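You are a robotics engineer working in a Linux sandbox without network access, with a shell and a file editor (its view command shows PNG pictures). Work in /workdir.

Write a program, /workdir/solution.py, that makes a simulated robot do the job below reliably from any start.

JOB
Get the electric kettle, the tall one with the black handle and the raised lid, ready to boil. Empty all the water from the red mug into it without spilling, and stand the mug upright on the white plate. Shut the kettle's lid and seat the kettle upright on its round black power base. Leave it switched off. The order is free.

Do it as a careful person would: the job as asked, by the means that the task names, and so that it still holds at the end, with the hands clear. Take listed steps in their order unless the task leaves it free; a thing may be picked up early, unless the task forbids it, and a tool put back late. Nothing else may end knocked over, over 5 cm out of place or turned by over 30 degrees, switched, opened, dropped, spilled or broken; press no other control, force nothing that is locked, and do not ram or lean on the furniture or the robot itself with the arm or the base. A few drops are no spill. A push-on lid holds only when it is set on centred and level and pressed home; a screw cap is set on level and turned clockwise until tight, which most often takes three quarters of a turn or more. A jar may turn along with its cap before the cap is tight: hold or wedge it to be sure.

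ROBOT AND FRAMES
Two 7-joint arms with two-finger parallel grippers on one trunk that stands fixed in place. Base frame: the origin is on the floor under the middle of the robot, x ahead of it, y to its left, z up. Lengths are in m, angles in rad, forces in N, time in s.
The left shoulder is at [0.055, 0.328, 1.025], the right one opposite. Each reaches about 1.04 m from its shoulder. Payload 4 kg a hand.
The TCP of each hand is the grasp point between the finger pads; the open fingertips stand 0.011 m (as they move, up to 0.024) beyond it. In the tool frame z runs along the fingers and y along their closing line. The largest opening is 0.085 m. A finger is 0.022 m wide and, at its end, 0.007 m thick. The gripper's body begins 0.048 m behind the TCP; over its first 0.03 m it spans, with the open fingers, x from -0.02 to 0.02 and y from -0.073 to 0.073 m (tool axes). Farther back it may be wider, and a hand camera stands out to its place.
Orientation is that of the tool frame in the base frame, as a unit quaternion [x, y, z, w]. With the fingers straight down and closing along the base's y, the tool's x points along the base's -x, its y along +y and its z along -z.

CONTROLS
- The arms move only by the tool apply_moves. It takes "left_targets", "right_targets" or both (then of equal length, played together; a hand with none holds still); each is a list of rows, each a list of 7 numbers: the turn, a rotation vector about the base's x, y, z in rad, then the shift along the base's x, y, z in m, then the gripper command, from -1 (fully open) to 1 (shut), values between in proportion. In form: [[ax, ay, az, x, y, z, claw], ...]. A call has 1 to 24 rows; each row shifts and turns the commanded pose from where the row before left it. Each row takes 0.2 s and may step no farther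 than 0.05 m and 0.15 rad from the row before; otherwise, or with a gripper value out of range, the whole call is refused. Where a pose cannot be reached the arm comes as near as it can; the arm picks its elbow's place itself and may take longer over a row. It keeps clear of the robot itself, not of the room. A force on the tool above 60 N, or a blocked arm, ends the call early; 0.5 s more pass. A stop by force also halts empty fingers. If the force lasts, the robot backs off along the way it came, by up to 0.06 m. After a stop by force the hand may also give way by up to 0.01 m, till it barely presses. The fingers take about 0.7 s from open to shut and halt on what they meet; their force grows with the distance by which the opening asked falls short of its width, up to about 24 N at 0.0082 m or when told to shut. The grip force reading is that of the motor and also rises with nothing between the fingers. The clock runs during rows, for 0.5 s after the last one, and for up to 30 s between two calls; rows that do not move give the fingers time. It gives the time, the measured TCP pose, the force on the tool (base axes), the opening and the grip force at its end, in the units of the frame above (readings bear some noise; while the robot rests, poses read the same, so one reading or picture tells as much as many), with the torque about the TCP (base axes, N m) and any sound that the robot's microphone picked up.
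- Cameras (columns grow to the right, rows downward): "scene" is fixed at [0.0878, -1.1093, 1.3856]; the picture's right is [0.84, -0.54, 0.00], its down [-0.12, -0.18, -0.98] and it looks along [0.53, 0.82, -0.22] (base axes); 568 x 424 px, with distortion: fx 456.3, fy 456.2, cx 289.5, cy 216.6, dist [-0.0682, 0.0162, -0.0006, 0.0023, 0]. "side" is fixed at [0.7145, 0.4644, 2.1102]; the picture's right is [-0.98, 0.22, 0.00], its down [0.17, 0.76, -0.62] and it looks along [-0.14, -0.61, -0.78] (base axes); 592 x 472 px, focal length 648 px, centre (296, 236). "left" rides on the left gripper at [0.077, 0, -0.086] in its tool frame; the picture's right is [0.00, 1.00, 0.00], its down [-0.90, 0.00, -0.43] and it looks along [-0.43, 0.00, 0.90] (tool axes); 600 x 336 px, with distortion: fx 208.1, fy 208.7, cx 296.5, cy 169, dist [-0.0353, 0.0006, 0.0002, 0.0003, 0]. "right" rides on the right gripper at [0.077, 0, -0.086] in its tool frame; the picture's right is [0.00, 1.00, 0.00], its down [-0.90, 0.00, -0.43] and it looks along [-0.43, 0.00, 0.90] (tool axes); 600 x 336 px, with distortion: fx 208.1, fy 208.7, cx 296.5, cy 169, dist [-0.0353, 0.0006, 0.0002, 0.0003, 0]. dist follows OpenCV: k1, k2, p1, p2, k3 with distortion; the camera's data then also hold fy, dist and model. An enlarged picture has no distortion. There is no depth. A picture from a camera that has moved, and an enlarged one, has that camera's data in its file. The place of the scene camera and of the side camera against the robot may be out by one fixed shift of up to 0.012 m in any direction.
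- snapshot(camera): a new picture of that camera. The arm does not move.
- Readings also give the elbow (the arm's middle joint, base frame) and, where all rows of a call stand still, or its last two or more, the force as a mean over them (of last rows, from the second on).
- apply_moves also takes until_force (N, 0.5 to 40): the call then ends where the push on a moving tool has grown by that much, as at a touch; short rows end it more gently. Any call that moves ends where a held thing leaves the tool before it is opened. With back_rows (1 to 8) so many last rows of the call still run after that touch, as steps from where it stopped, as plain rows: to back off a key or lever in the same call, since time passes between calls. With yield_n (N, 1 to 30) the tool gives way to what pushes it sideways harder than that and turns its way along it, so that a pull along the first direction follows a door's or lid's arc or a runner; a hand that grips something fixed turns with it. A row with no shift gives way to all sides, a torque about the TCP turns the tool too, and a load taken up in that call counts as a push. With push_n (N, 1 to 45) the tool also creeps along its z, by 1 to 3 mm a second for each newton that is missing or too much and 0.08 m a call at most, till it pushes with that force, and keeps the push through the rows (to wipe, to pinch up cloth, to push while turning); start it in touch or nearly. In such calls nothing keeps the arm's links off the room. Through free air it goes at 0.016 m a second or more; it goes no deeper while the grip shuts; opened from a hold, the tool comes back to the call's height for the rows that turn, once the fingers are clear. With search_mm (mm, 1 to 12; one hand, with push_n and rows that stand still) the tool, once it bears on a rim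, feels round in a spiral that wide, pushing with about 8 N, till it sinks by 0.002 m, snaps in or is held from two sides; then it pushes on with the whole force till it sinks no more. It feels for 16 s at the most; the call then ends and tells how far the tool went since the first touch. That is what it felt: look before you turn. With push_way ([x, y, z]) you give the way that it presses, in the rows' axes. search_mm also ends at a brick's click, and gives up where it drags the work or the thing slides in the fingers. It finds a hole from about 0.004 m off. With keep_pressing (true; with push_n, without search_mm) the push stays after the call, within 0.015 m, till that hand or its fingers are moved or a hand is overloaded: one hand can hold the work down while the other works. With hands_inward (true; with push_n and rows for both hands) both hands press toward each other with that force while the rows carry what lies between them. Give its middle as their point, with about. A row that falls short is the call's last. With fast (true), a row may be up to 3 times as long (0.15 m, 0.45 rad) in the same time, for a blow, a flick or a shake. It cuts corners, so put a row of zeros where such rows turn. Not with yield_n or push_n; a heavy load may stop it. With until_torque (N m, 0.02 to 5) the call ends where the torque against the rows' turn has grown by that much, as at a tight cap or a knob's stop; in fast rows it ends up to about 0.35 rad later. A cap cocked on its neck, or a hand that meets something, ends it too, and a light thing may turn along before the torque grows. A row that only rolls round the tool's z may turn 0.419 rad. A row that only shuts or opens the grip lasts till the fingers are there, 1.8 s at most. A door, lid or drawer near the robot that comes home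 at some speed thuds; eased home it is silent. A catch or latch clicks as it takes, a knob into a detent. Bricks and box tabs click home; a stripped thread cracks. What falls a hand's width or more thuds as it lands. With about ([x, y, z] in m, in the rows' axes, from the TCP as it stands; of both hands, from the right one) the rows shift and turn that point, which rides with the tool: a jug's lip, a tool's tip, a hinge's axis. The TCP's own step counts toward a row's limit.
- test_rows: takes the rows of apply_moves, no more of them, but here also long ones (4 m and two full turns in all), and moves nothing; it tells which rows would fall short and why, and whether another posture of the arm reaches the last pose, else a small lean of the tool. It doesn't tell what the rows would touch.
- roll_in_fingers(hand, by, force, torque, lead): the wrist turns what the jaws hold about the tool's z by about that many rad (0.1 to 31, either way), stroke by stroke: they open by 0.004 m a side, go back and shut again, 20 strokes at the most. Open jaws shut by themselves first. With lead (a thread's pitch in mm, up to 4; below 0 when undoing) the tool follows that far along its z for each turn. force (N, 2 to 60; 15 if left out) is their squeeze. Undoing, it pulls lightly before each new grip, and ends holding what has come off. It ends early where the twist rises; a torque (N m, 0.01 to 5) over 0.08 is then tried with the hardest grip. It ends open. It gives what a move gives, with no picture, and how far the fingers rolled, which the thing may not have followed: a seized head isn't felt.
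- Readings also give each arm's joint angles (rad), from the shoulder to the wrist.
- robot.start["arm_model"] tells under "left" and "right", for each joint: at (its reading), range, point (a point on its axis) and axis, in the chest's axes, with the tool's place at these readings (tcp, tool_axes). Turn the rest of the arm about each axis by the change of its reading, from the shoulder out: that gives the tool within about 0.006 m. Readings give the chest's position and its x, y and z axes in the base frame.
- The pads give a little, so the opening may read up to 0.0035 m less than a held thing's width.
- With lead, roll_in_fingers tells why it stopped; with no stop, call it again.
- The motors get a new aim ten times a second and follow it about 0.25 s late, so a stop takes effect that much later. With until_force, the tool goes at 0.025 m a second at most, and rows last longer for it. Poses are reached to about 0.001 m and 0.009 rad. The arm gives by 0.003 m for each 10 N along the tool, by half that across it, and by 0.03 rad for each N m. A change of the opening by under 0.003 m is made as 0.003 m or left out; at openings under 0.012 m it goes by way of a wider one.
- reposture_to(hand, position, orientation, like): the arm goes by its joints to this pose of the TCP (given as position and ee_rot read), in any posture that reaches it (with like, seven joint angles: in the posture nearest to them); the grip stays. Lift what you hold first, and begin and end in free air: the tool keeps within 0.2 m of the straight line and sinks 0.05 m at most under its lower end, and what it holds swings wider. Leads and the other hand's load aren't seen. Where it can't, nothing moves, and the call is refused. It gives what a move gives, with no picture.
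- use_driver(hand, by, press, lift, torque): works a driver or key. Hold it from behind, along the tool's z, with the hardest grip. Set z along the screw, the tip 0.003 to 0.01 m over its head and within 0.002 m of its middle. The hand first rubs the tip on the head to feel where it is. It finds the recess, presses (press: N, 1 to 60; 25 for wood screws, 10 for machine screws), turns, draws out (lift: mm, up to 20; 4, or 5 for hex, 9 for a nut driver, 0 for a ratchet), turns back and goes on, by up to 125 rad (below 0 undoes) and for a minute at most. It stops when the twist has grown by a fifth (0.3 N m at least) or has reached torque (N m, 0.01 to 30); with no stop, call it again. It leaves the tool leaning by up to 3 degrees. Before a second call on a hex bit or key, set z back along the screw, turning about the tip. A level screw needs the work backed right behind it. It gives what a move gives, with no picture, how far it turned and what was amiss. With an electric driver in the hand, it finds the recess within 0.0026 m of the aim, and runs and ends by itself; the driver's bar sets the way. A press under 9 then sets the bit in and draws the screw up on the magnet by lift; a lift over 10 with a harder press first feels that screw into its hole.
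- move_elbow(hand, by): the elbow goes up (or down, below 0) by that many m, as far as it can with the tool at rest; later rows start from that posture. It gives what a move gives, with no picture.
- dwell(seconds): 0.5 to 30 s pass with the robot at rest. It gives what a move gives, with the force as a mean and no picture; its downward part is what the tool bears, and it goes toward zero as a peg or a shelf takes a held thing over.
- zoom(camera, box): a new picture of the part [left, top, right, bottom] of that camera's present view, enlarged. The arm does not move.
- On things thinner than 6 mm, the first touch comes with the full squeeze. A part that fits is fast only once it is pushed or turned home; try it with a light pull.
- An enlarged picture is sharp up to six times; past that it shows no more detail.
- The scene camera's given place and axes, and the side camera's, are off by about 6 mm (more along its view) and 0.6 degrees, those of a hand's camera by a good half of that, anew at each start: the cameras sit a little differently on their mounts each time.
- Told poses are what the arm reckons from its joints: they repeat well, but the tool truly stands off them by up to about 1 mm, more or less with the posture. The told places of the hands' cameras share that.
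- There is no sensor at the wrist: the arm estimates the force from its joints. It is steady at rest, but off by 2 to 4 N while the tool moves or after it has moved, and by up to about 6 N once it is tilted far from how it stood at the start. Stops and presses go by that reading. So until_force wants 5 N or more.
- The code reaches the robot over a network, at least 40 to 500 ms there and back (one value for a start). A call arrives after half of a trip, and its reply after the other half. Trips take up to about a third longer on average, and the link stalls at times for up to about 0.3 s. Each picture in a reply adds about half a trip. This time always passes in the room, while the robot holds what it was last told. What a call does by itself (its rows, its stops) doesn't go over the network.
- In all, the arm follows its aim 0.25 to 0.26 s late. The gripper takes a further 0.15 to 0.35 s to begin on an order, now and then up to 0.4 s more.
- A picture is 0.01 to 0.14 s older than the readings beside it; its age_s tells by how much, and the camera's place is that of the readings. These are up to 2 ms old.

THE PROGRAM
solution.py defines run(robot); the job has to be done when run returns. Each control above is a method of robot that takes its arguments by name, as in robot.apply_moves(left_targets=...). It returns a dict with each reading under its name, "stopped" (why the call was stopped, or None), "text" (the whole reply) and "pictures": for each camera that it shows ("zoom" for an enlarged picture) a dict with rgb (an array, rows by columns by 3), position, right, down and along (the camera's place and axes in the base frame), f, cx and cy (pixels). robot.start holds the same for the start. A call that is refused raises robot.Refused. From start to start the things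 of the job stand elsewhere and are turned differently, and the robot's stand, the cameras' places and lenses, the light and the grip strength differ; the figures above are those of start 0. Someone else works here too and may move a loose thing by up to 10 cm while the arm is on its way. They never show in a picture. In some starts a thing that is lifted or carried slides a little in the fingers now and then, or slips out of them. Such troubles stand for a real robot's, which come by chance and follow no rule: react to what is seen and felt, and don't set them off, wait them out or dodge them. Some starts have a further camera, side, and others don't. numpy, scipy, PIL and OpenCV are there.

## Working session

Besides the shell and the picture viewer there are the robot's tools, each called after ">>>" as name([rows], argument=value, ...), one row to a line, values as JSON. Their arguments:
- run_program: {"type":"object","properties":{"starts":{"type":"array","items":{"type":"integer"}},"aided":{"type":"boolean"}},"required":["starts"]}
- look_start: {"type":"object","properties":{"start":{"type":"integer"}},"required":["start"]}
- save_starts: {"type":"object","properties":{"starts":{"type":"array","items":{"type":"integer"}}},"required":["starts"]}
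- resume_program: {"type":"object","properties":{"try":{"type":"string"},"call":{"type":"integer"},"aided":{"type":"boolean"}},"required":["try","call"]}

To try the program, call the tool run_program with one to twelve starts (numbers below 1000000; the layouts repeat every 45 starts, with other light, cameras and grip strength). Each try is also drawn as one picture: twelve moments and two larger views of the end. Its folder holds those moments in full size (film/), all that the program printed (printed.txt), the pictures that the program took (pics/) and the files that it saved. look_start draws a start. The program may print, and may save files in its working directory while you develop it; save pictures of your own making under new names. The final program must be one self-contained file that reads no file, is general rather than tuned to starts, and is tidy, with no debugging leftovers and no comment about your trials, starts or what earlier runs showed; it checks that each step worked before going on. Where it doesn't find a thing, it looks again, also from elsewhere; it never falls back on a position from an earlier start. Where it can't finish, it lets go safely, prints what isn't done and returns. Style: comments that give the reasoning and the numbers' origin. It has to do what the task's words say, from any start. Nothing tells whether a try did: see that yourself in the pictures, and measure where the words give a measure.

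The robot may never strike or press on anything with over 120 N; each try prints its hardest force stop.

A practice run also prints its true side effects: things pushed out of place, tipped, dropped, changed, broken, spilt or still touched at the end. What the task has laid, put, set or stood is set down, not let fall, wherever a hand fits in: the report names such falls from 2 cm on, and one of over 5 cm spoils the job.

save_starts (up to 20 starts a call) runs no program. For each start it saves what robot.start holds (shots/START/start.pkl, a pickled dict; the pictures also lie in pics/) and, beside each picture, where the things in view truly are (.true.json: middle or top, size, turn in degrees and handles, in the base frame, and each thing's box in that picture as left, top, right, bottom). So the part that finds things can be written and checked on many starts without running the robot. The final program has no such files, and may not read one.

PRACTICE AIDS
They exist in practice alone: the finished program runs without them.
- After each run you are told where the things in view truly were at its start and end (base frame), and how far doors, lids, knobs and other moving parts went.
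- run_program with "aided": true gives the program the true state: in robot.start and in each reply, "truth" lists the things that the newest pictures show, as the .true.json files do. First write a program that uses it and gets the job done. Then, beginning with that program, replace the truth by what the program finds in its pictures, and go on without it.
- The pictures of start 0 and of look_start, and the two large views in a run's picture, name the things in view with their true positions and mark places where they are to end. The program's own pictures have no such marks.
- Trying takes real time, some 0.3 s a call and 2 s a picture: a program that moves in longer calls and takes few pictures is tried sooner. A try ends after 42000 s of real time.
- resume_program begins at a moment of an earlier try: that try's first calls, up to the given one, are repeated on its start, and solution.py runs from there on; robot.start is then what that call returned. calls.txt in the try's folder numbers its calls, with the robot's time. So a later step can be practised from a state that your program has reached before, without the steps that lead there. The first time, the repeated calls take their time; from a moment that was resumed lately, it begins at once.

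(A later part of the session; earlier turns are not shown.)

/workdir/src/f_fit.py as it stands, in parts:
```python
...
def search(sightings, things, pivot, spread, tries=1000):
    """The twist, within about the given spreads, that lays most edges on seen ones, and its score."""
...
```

View /workdir/runs/034_start177346/film.png

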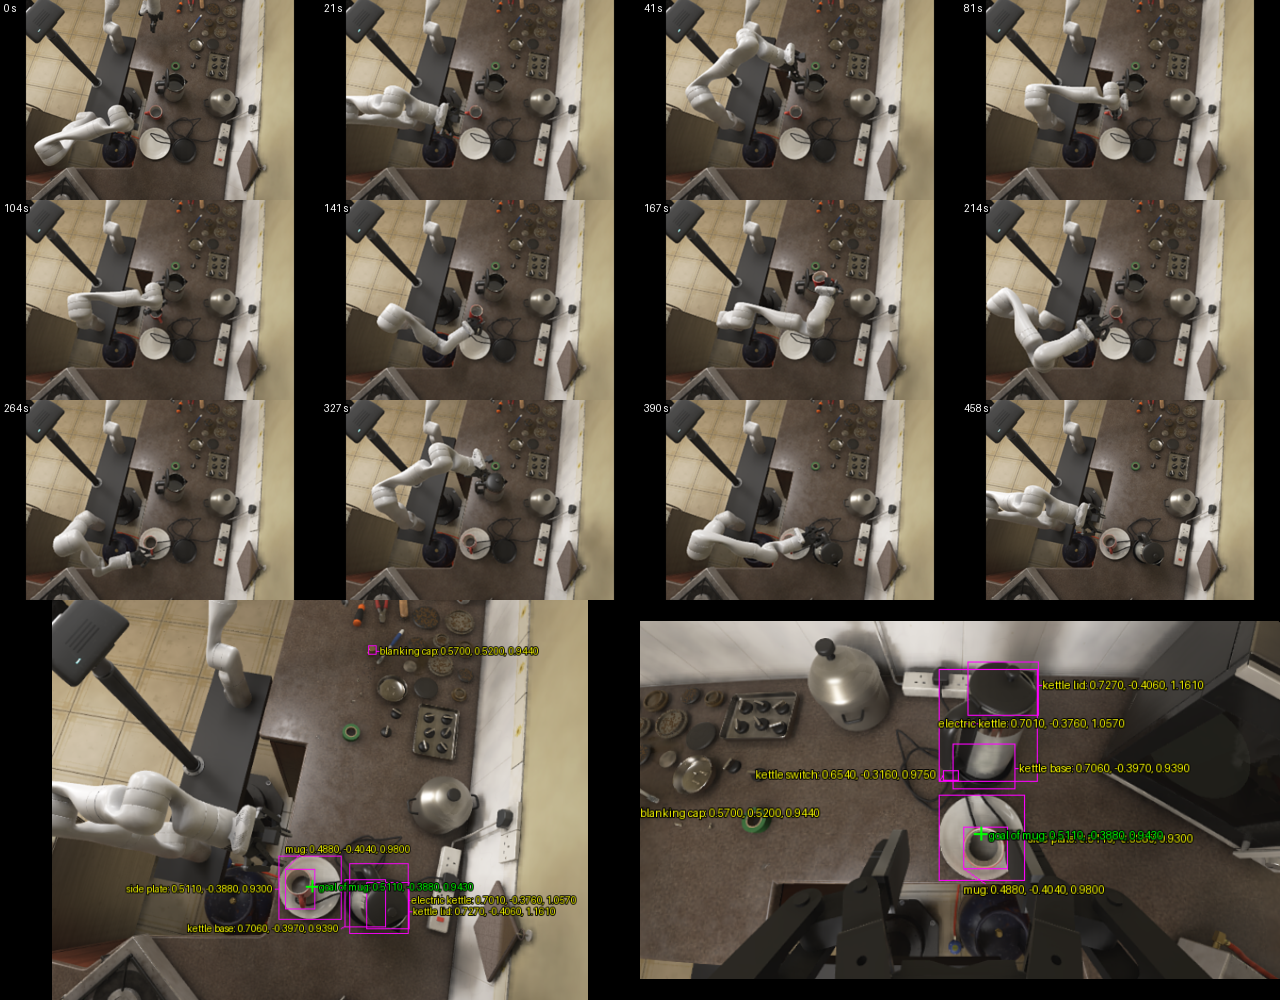

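View /workdir/v/a.png

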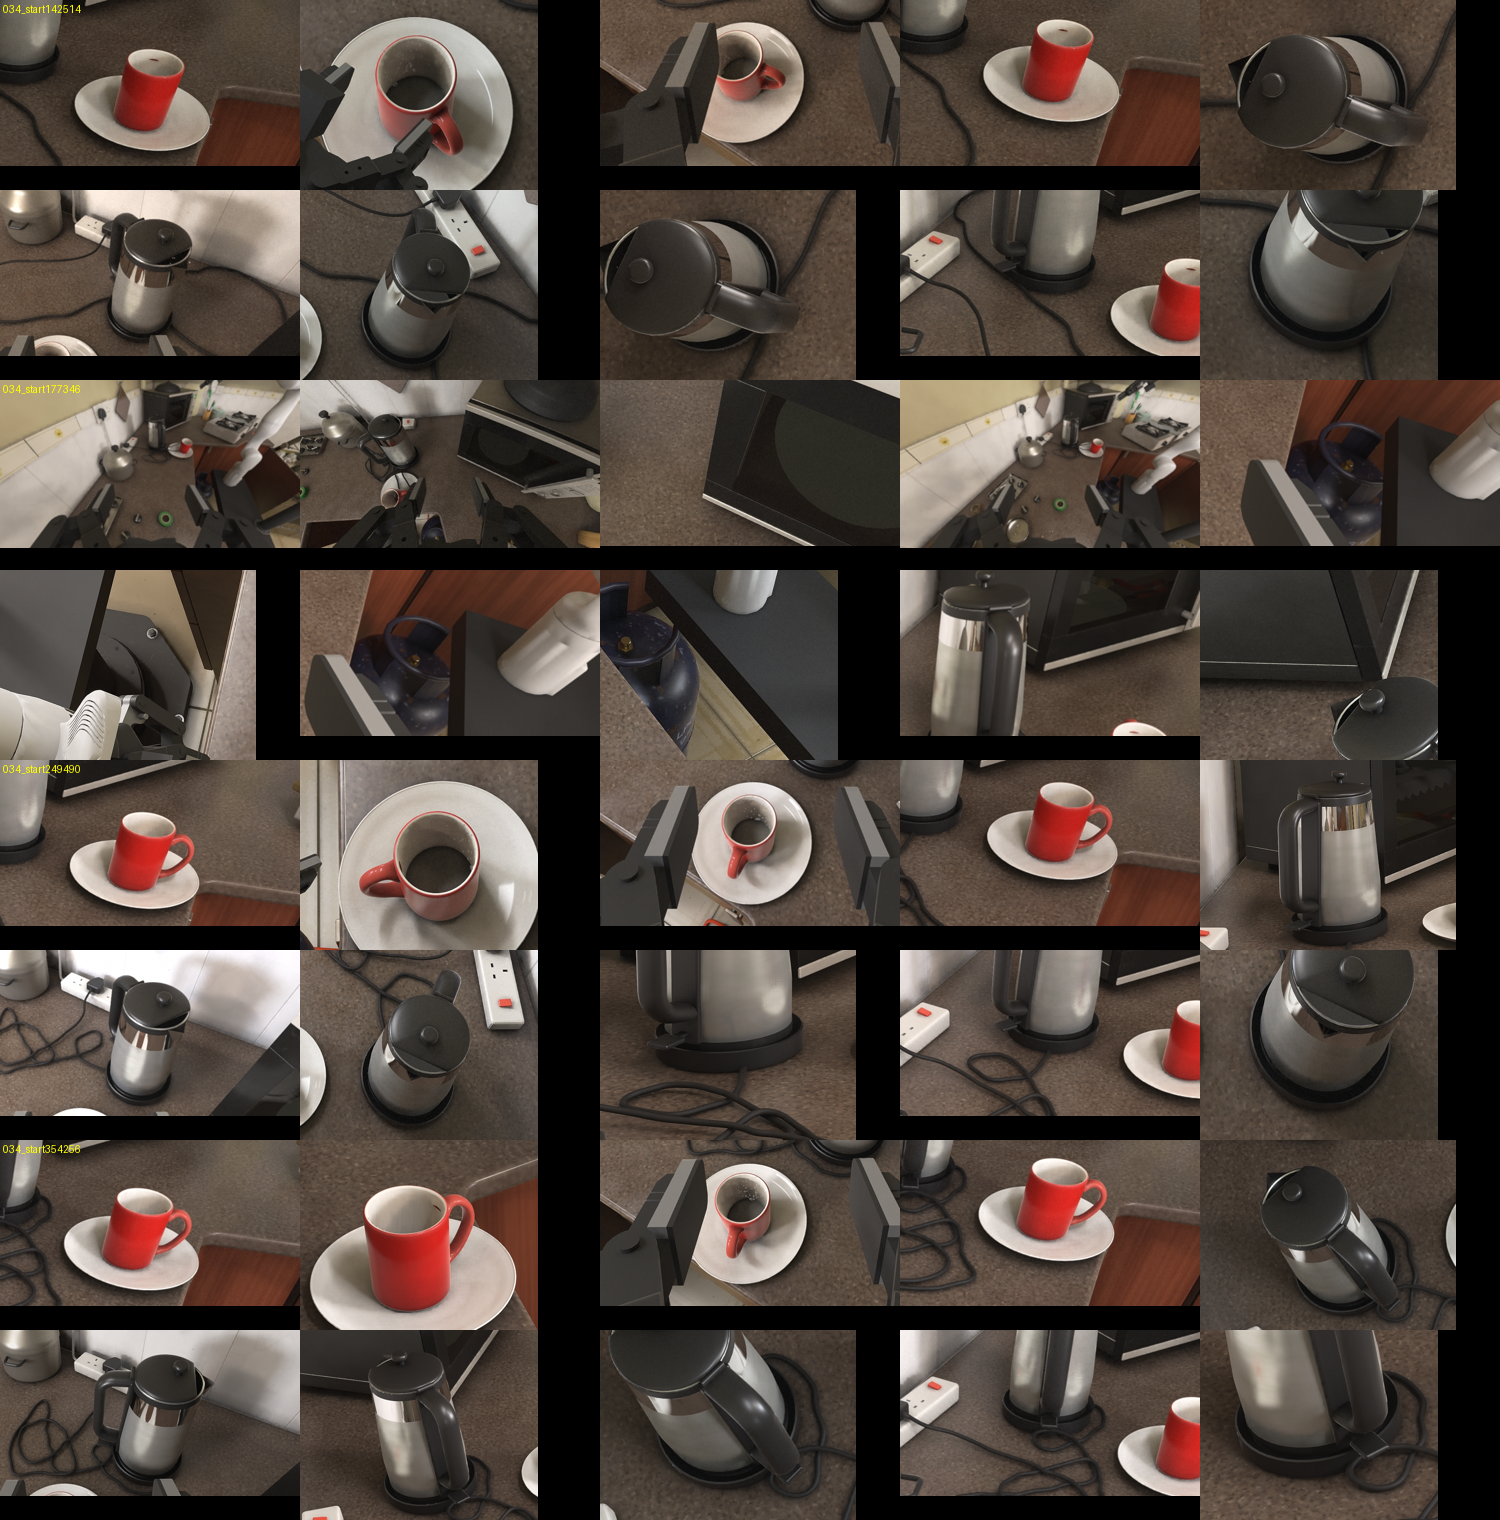

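View /workdir/v/b.png

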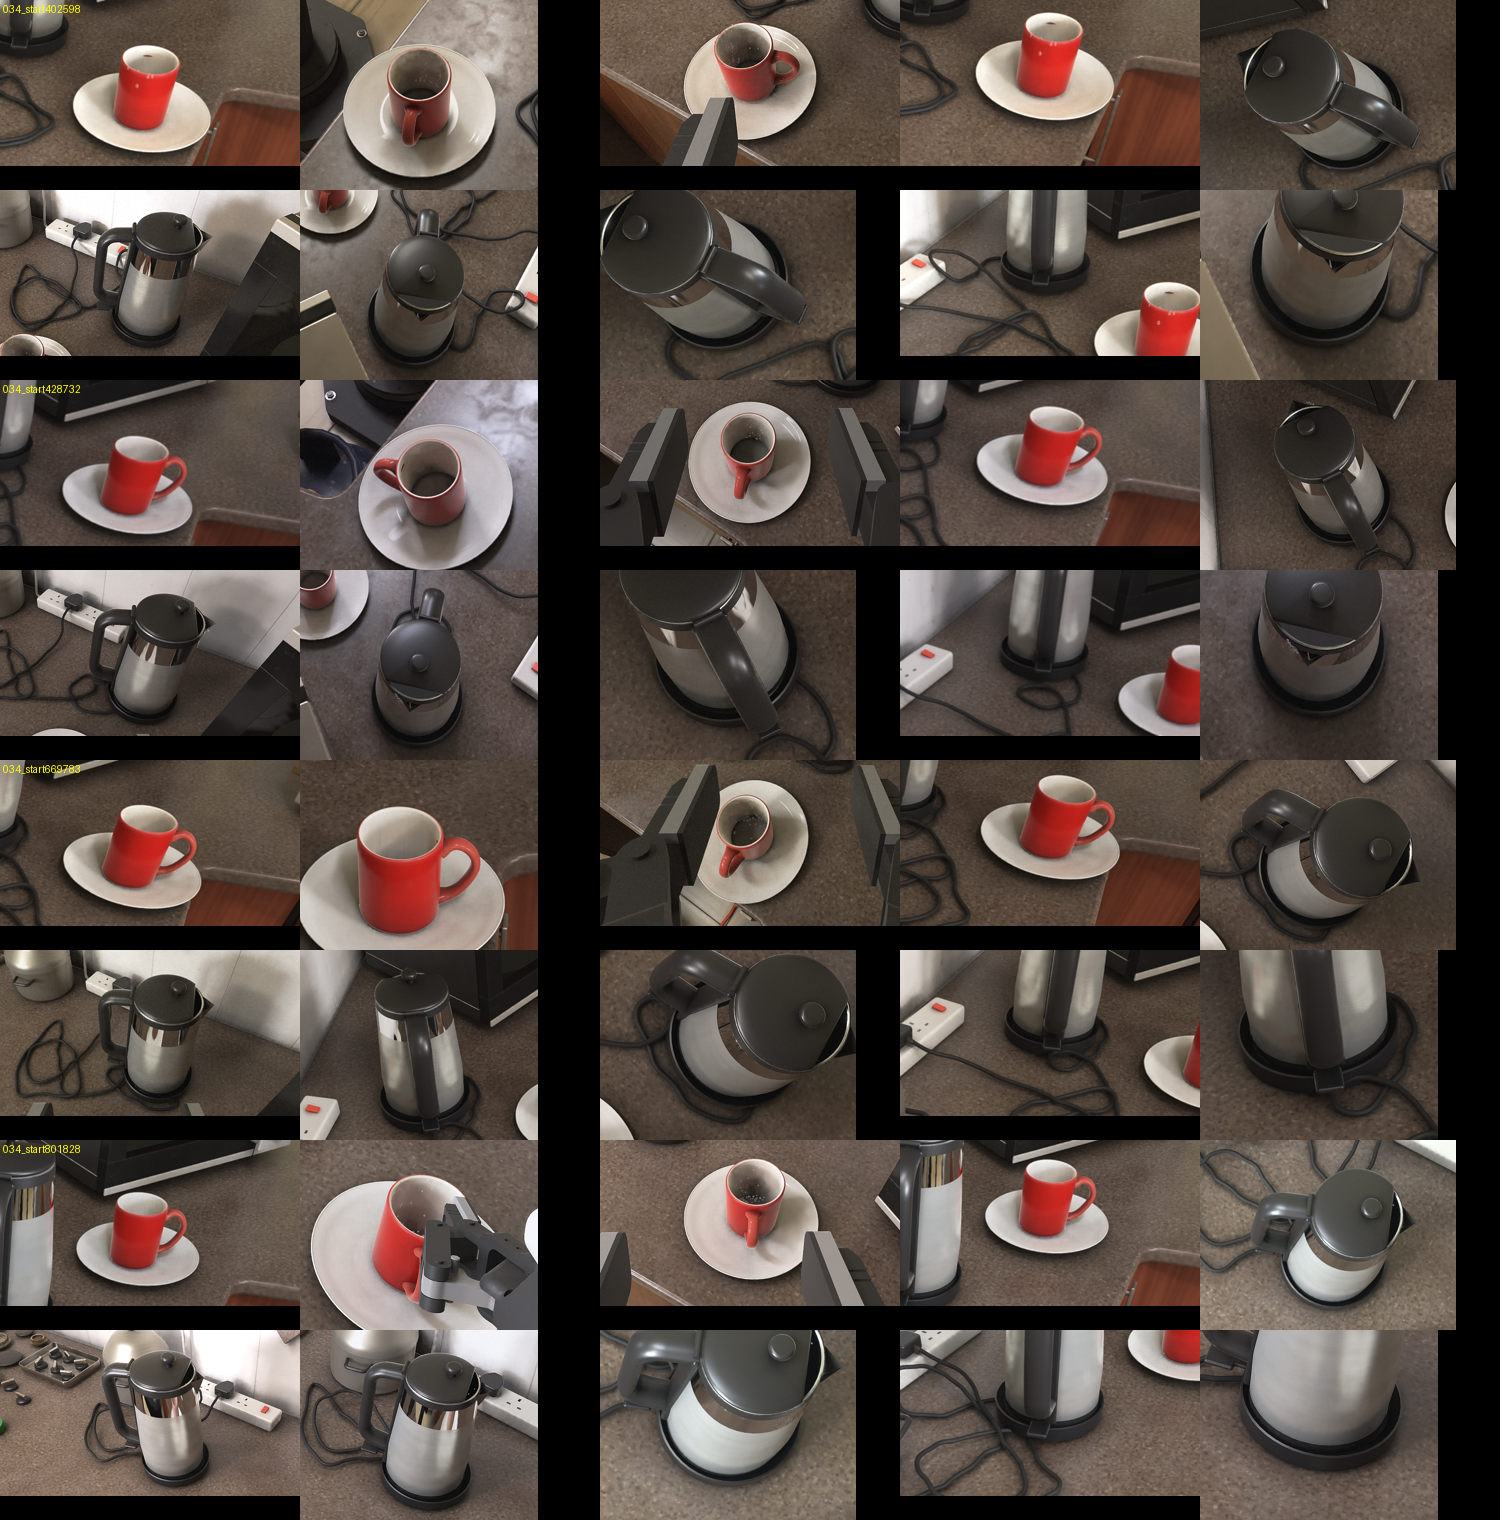

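View /workdir/v/c.png

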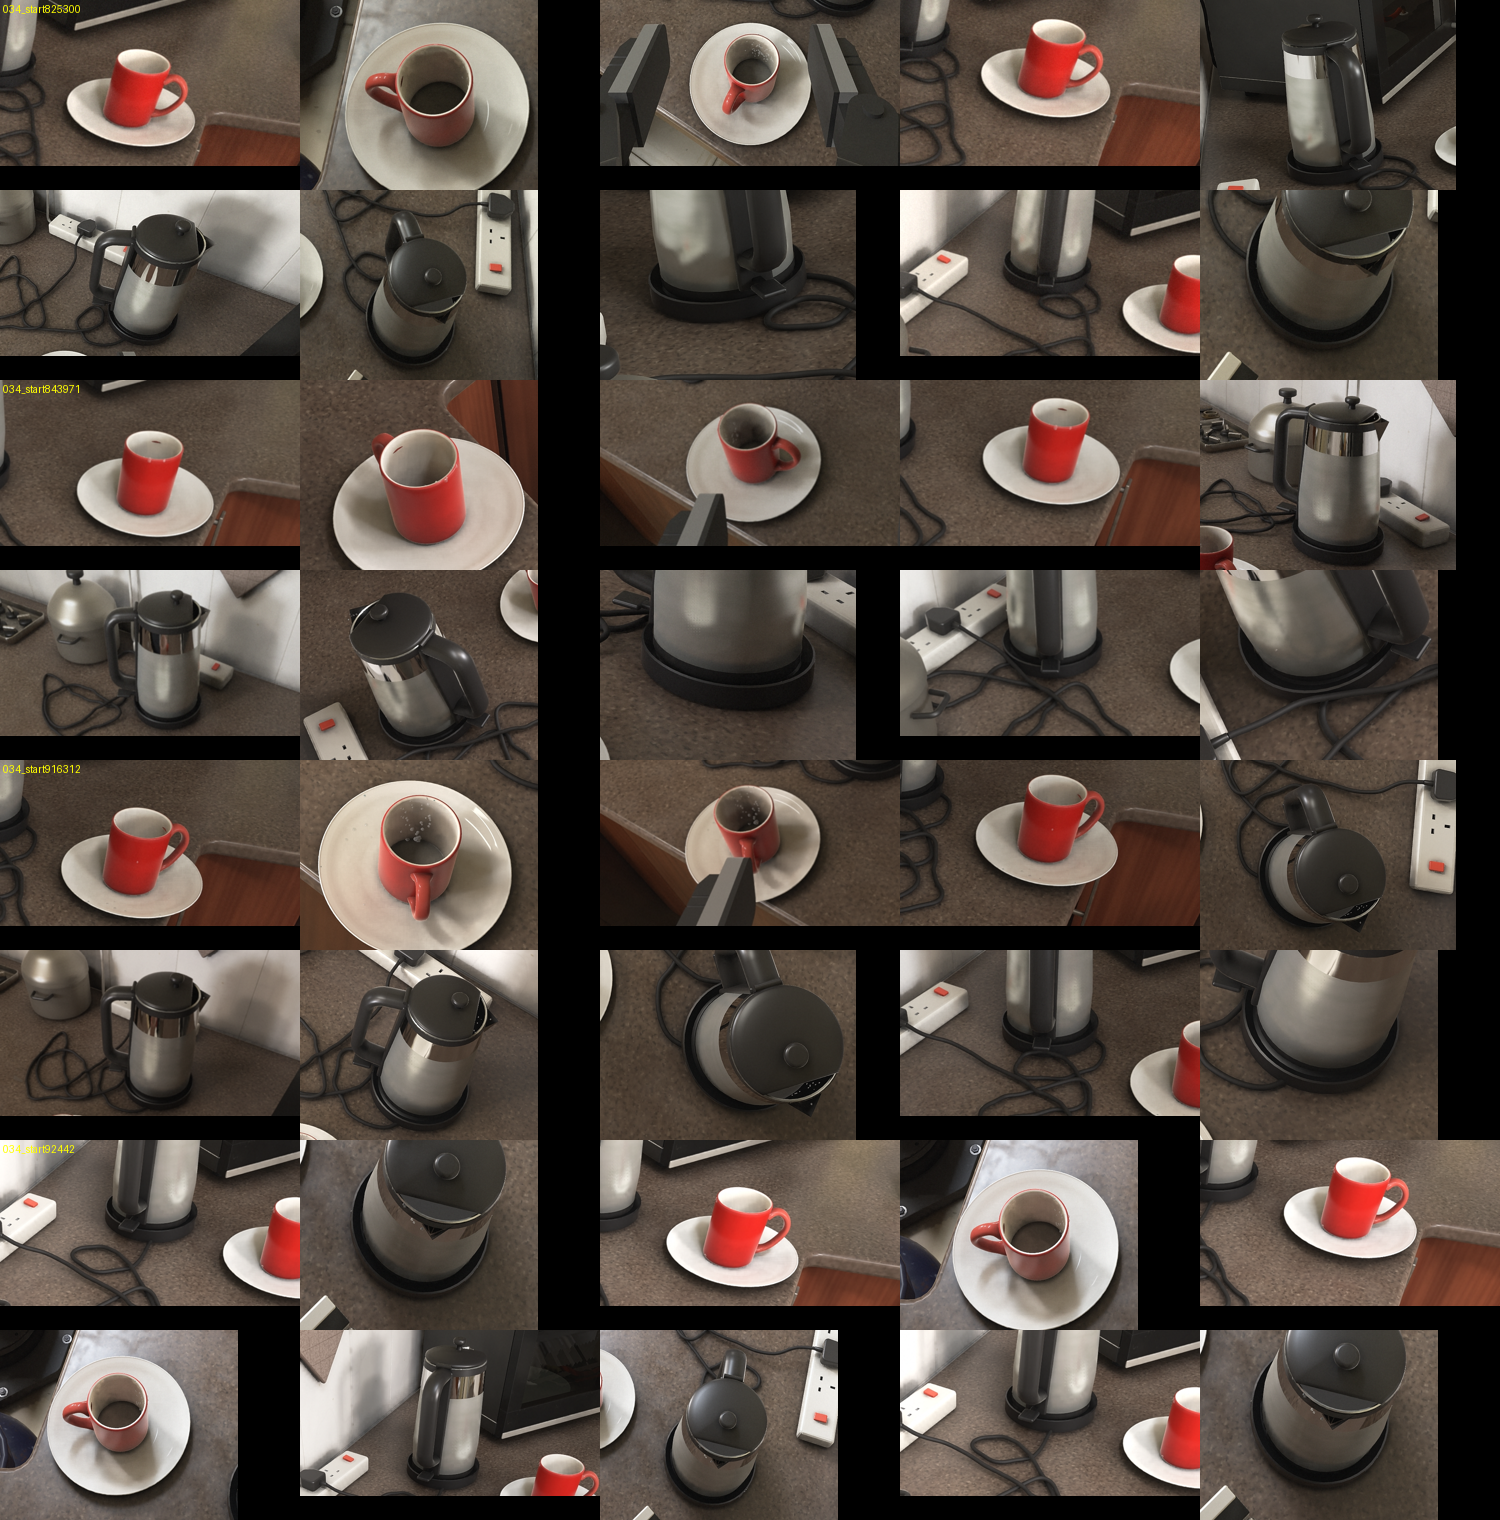

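```bash
cd /workdir && md5sum solution.py old/solution_run033.py && wc -l solution.py src/*.py && ls
```

```text
56c5f7d589980d39e9653a1bb24007b7  solution.py
56c5f7d589980d39e9653a1bb24007b7  old/solution_run033.py
  2053 solution.py
   167 src/a_geometry.py
   269 src/b_things.py
   229 src/c_arm.py
   357 src/d_plan.py
    84 src/e_camera.py
   133 src/f_fit.py
   244 src/g_eyes.py
   367 src/h_handling.py
   203 src/i_job.py
  4106 total
__pycache__
dev
old
pics
runs
shots
solution.py
src
start0
v
```

```bash
cd /workdir && ls runs | tail -40 && python3 -c "
import os,re
for run in ('032','033','034'):
    s=[int(re.search(r'start(\d+)',d).group(1)) for d in sorted(os.listdir('runs')) if d.startswith(run) and 'start' in d and os.path.isdir('runs/'+d)]
    print(run,[(x,x%45) for x in s])
"; cat runs/034_start177346/printed.txt
```

```text
031_start39
031_start4
031_start8
031_start842
032_start202020
032_start217039
032_start252884
032_start288582
032_start406364
032_start434468
032_start517760
032_start712286
032_start797364
032_start922592
032_start922736
032_start966361
033_start100279
033_start385296
033_start452128
033_start577062
033_start676100
033_start70925
033_start743613
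033_start775103
033_start793255
033_start810457
033_start818260
033_start876958
034_start142514
034_start177346
034_start249490
034_start354256
034_start402598
034_start428732
034_start669783
034_start801828
034_start825300
034_start843971
034_start916312
034_start92442
032 [(202020, 15), (217039, 4), (252884, 29), (288582, 42), (406364, 14), (434468, 38), (517760, 35), (712286, 26), (797364, 9), (922592, 2), (922736, 11), (966361, 31)]
033 [(100279, 19), (385296, 6), (452128, 13), (577062, 27), (676100, 20), (70925, 5), (743613, 33), (775103, 23), (793255, 40), (810457, 7), (818260, 25), (876958, 43)]
034 [(142514, 44), (177346, 1), (249490, 10), (354256, 16), (402598, 28), (428732, 17), (669783, 3), (801828, 18), (825300, 0), (843971, 41), (916312, 22), (92442, 12)]
Not done: seat kettle (the power base was not found).
```

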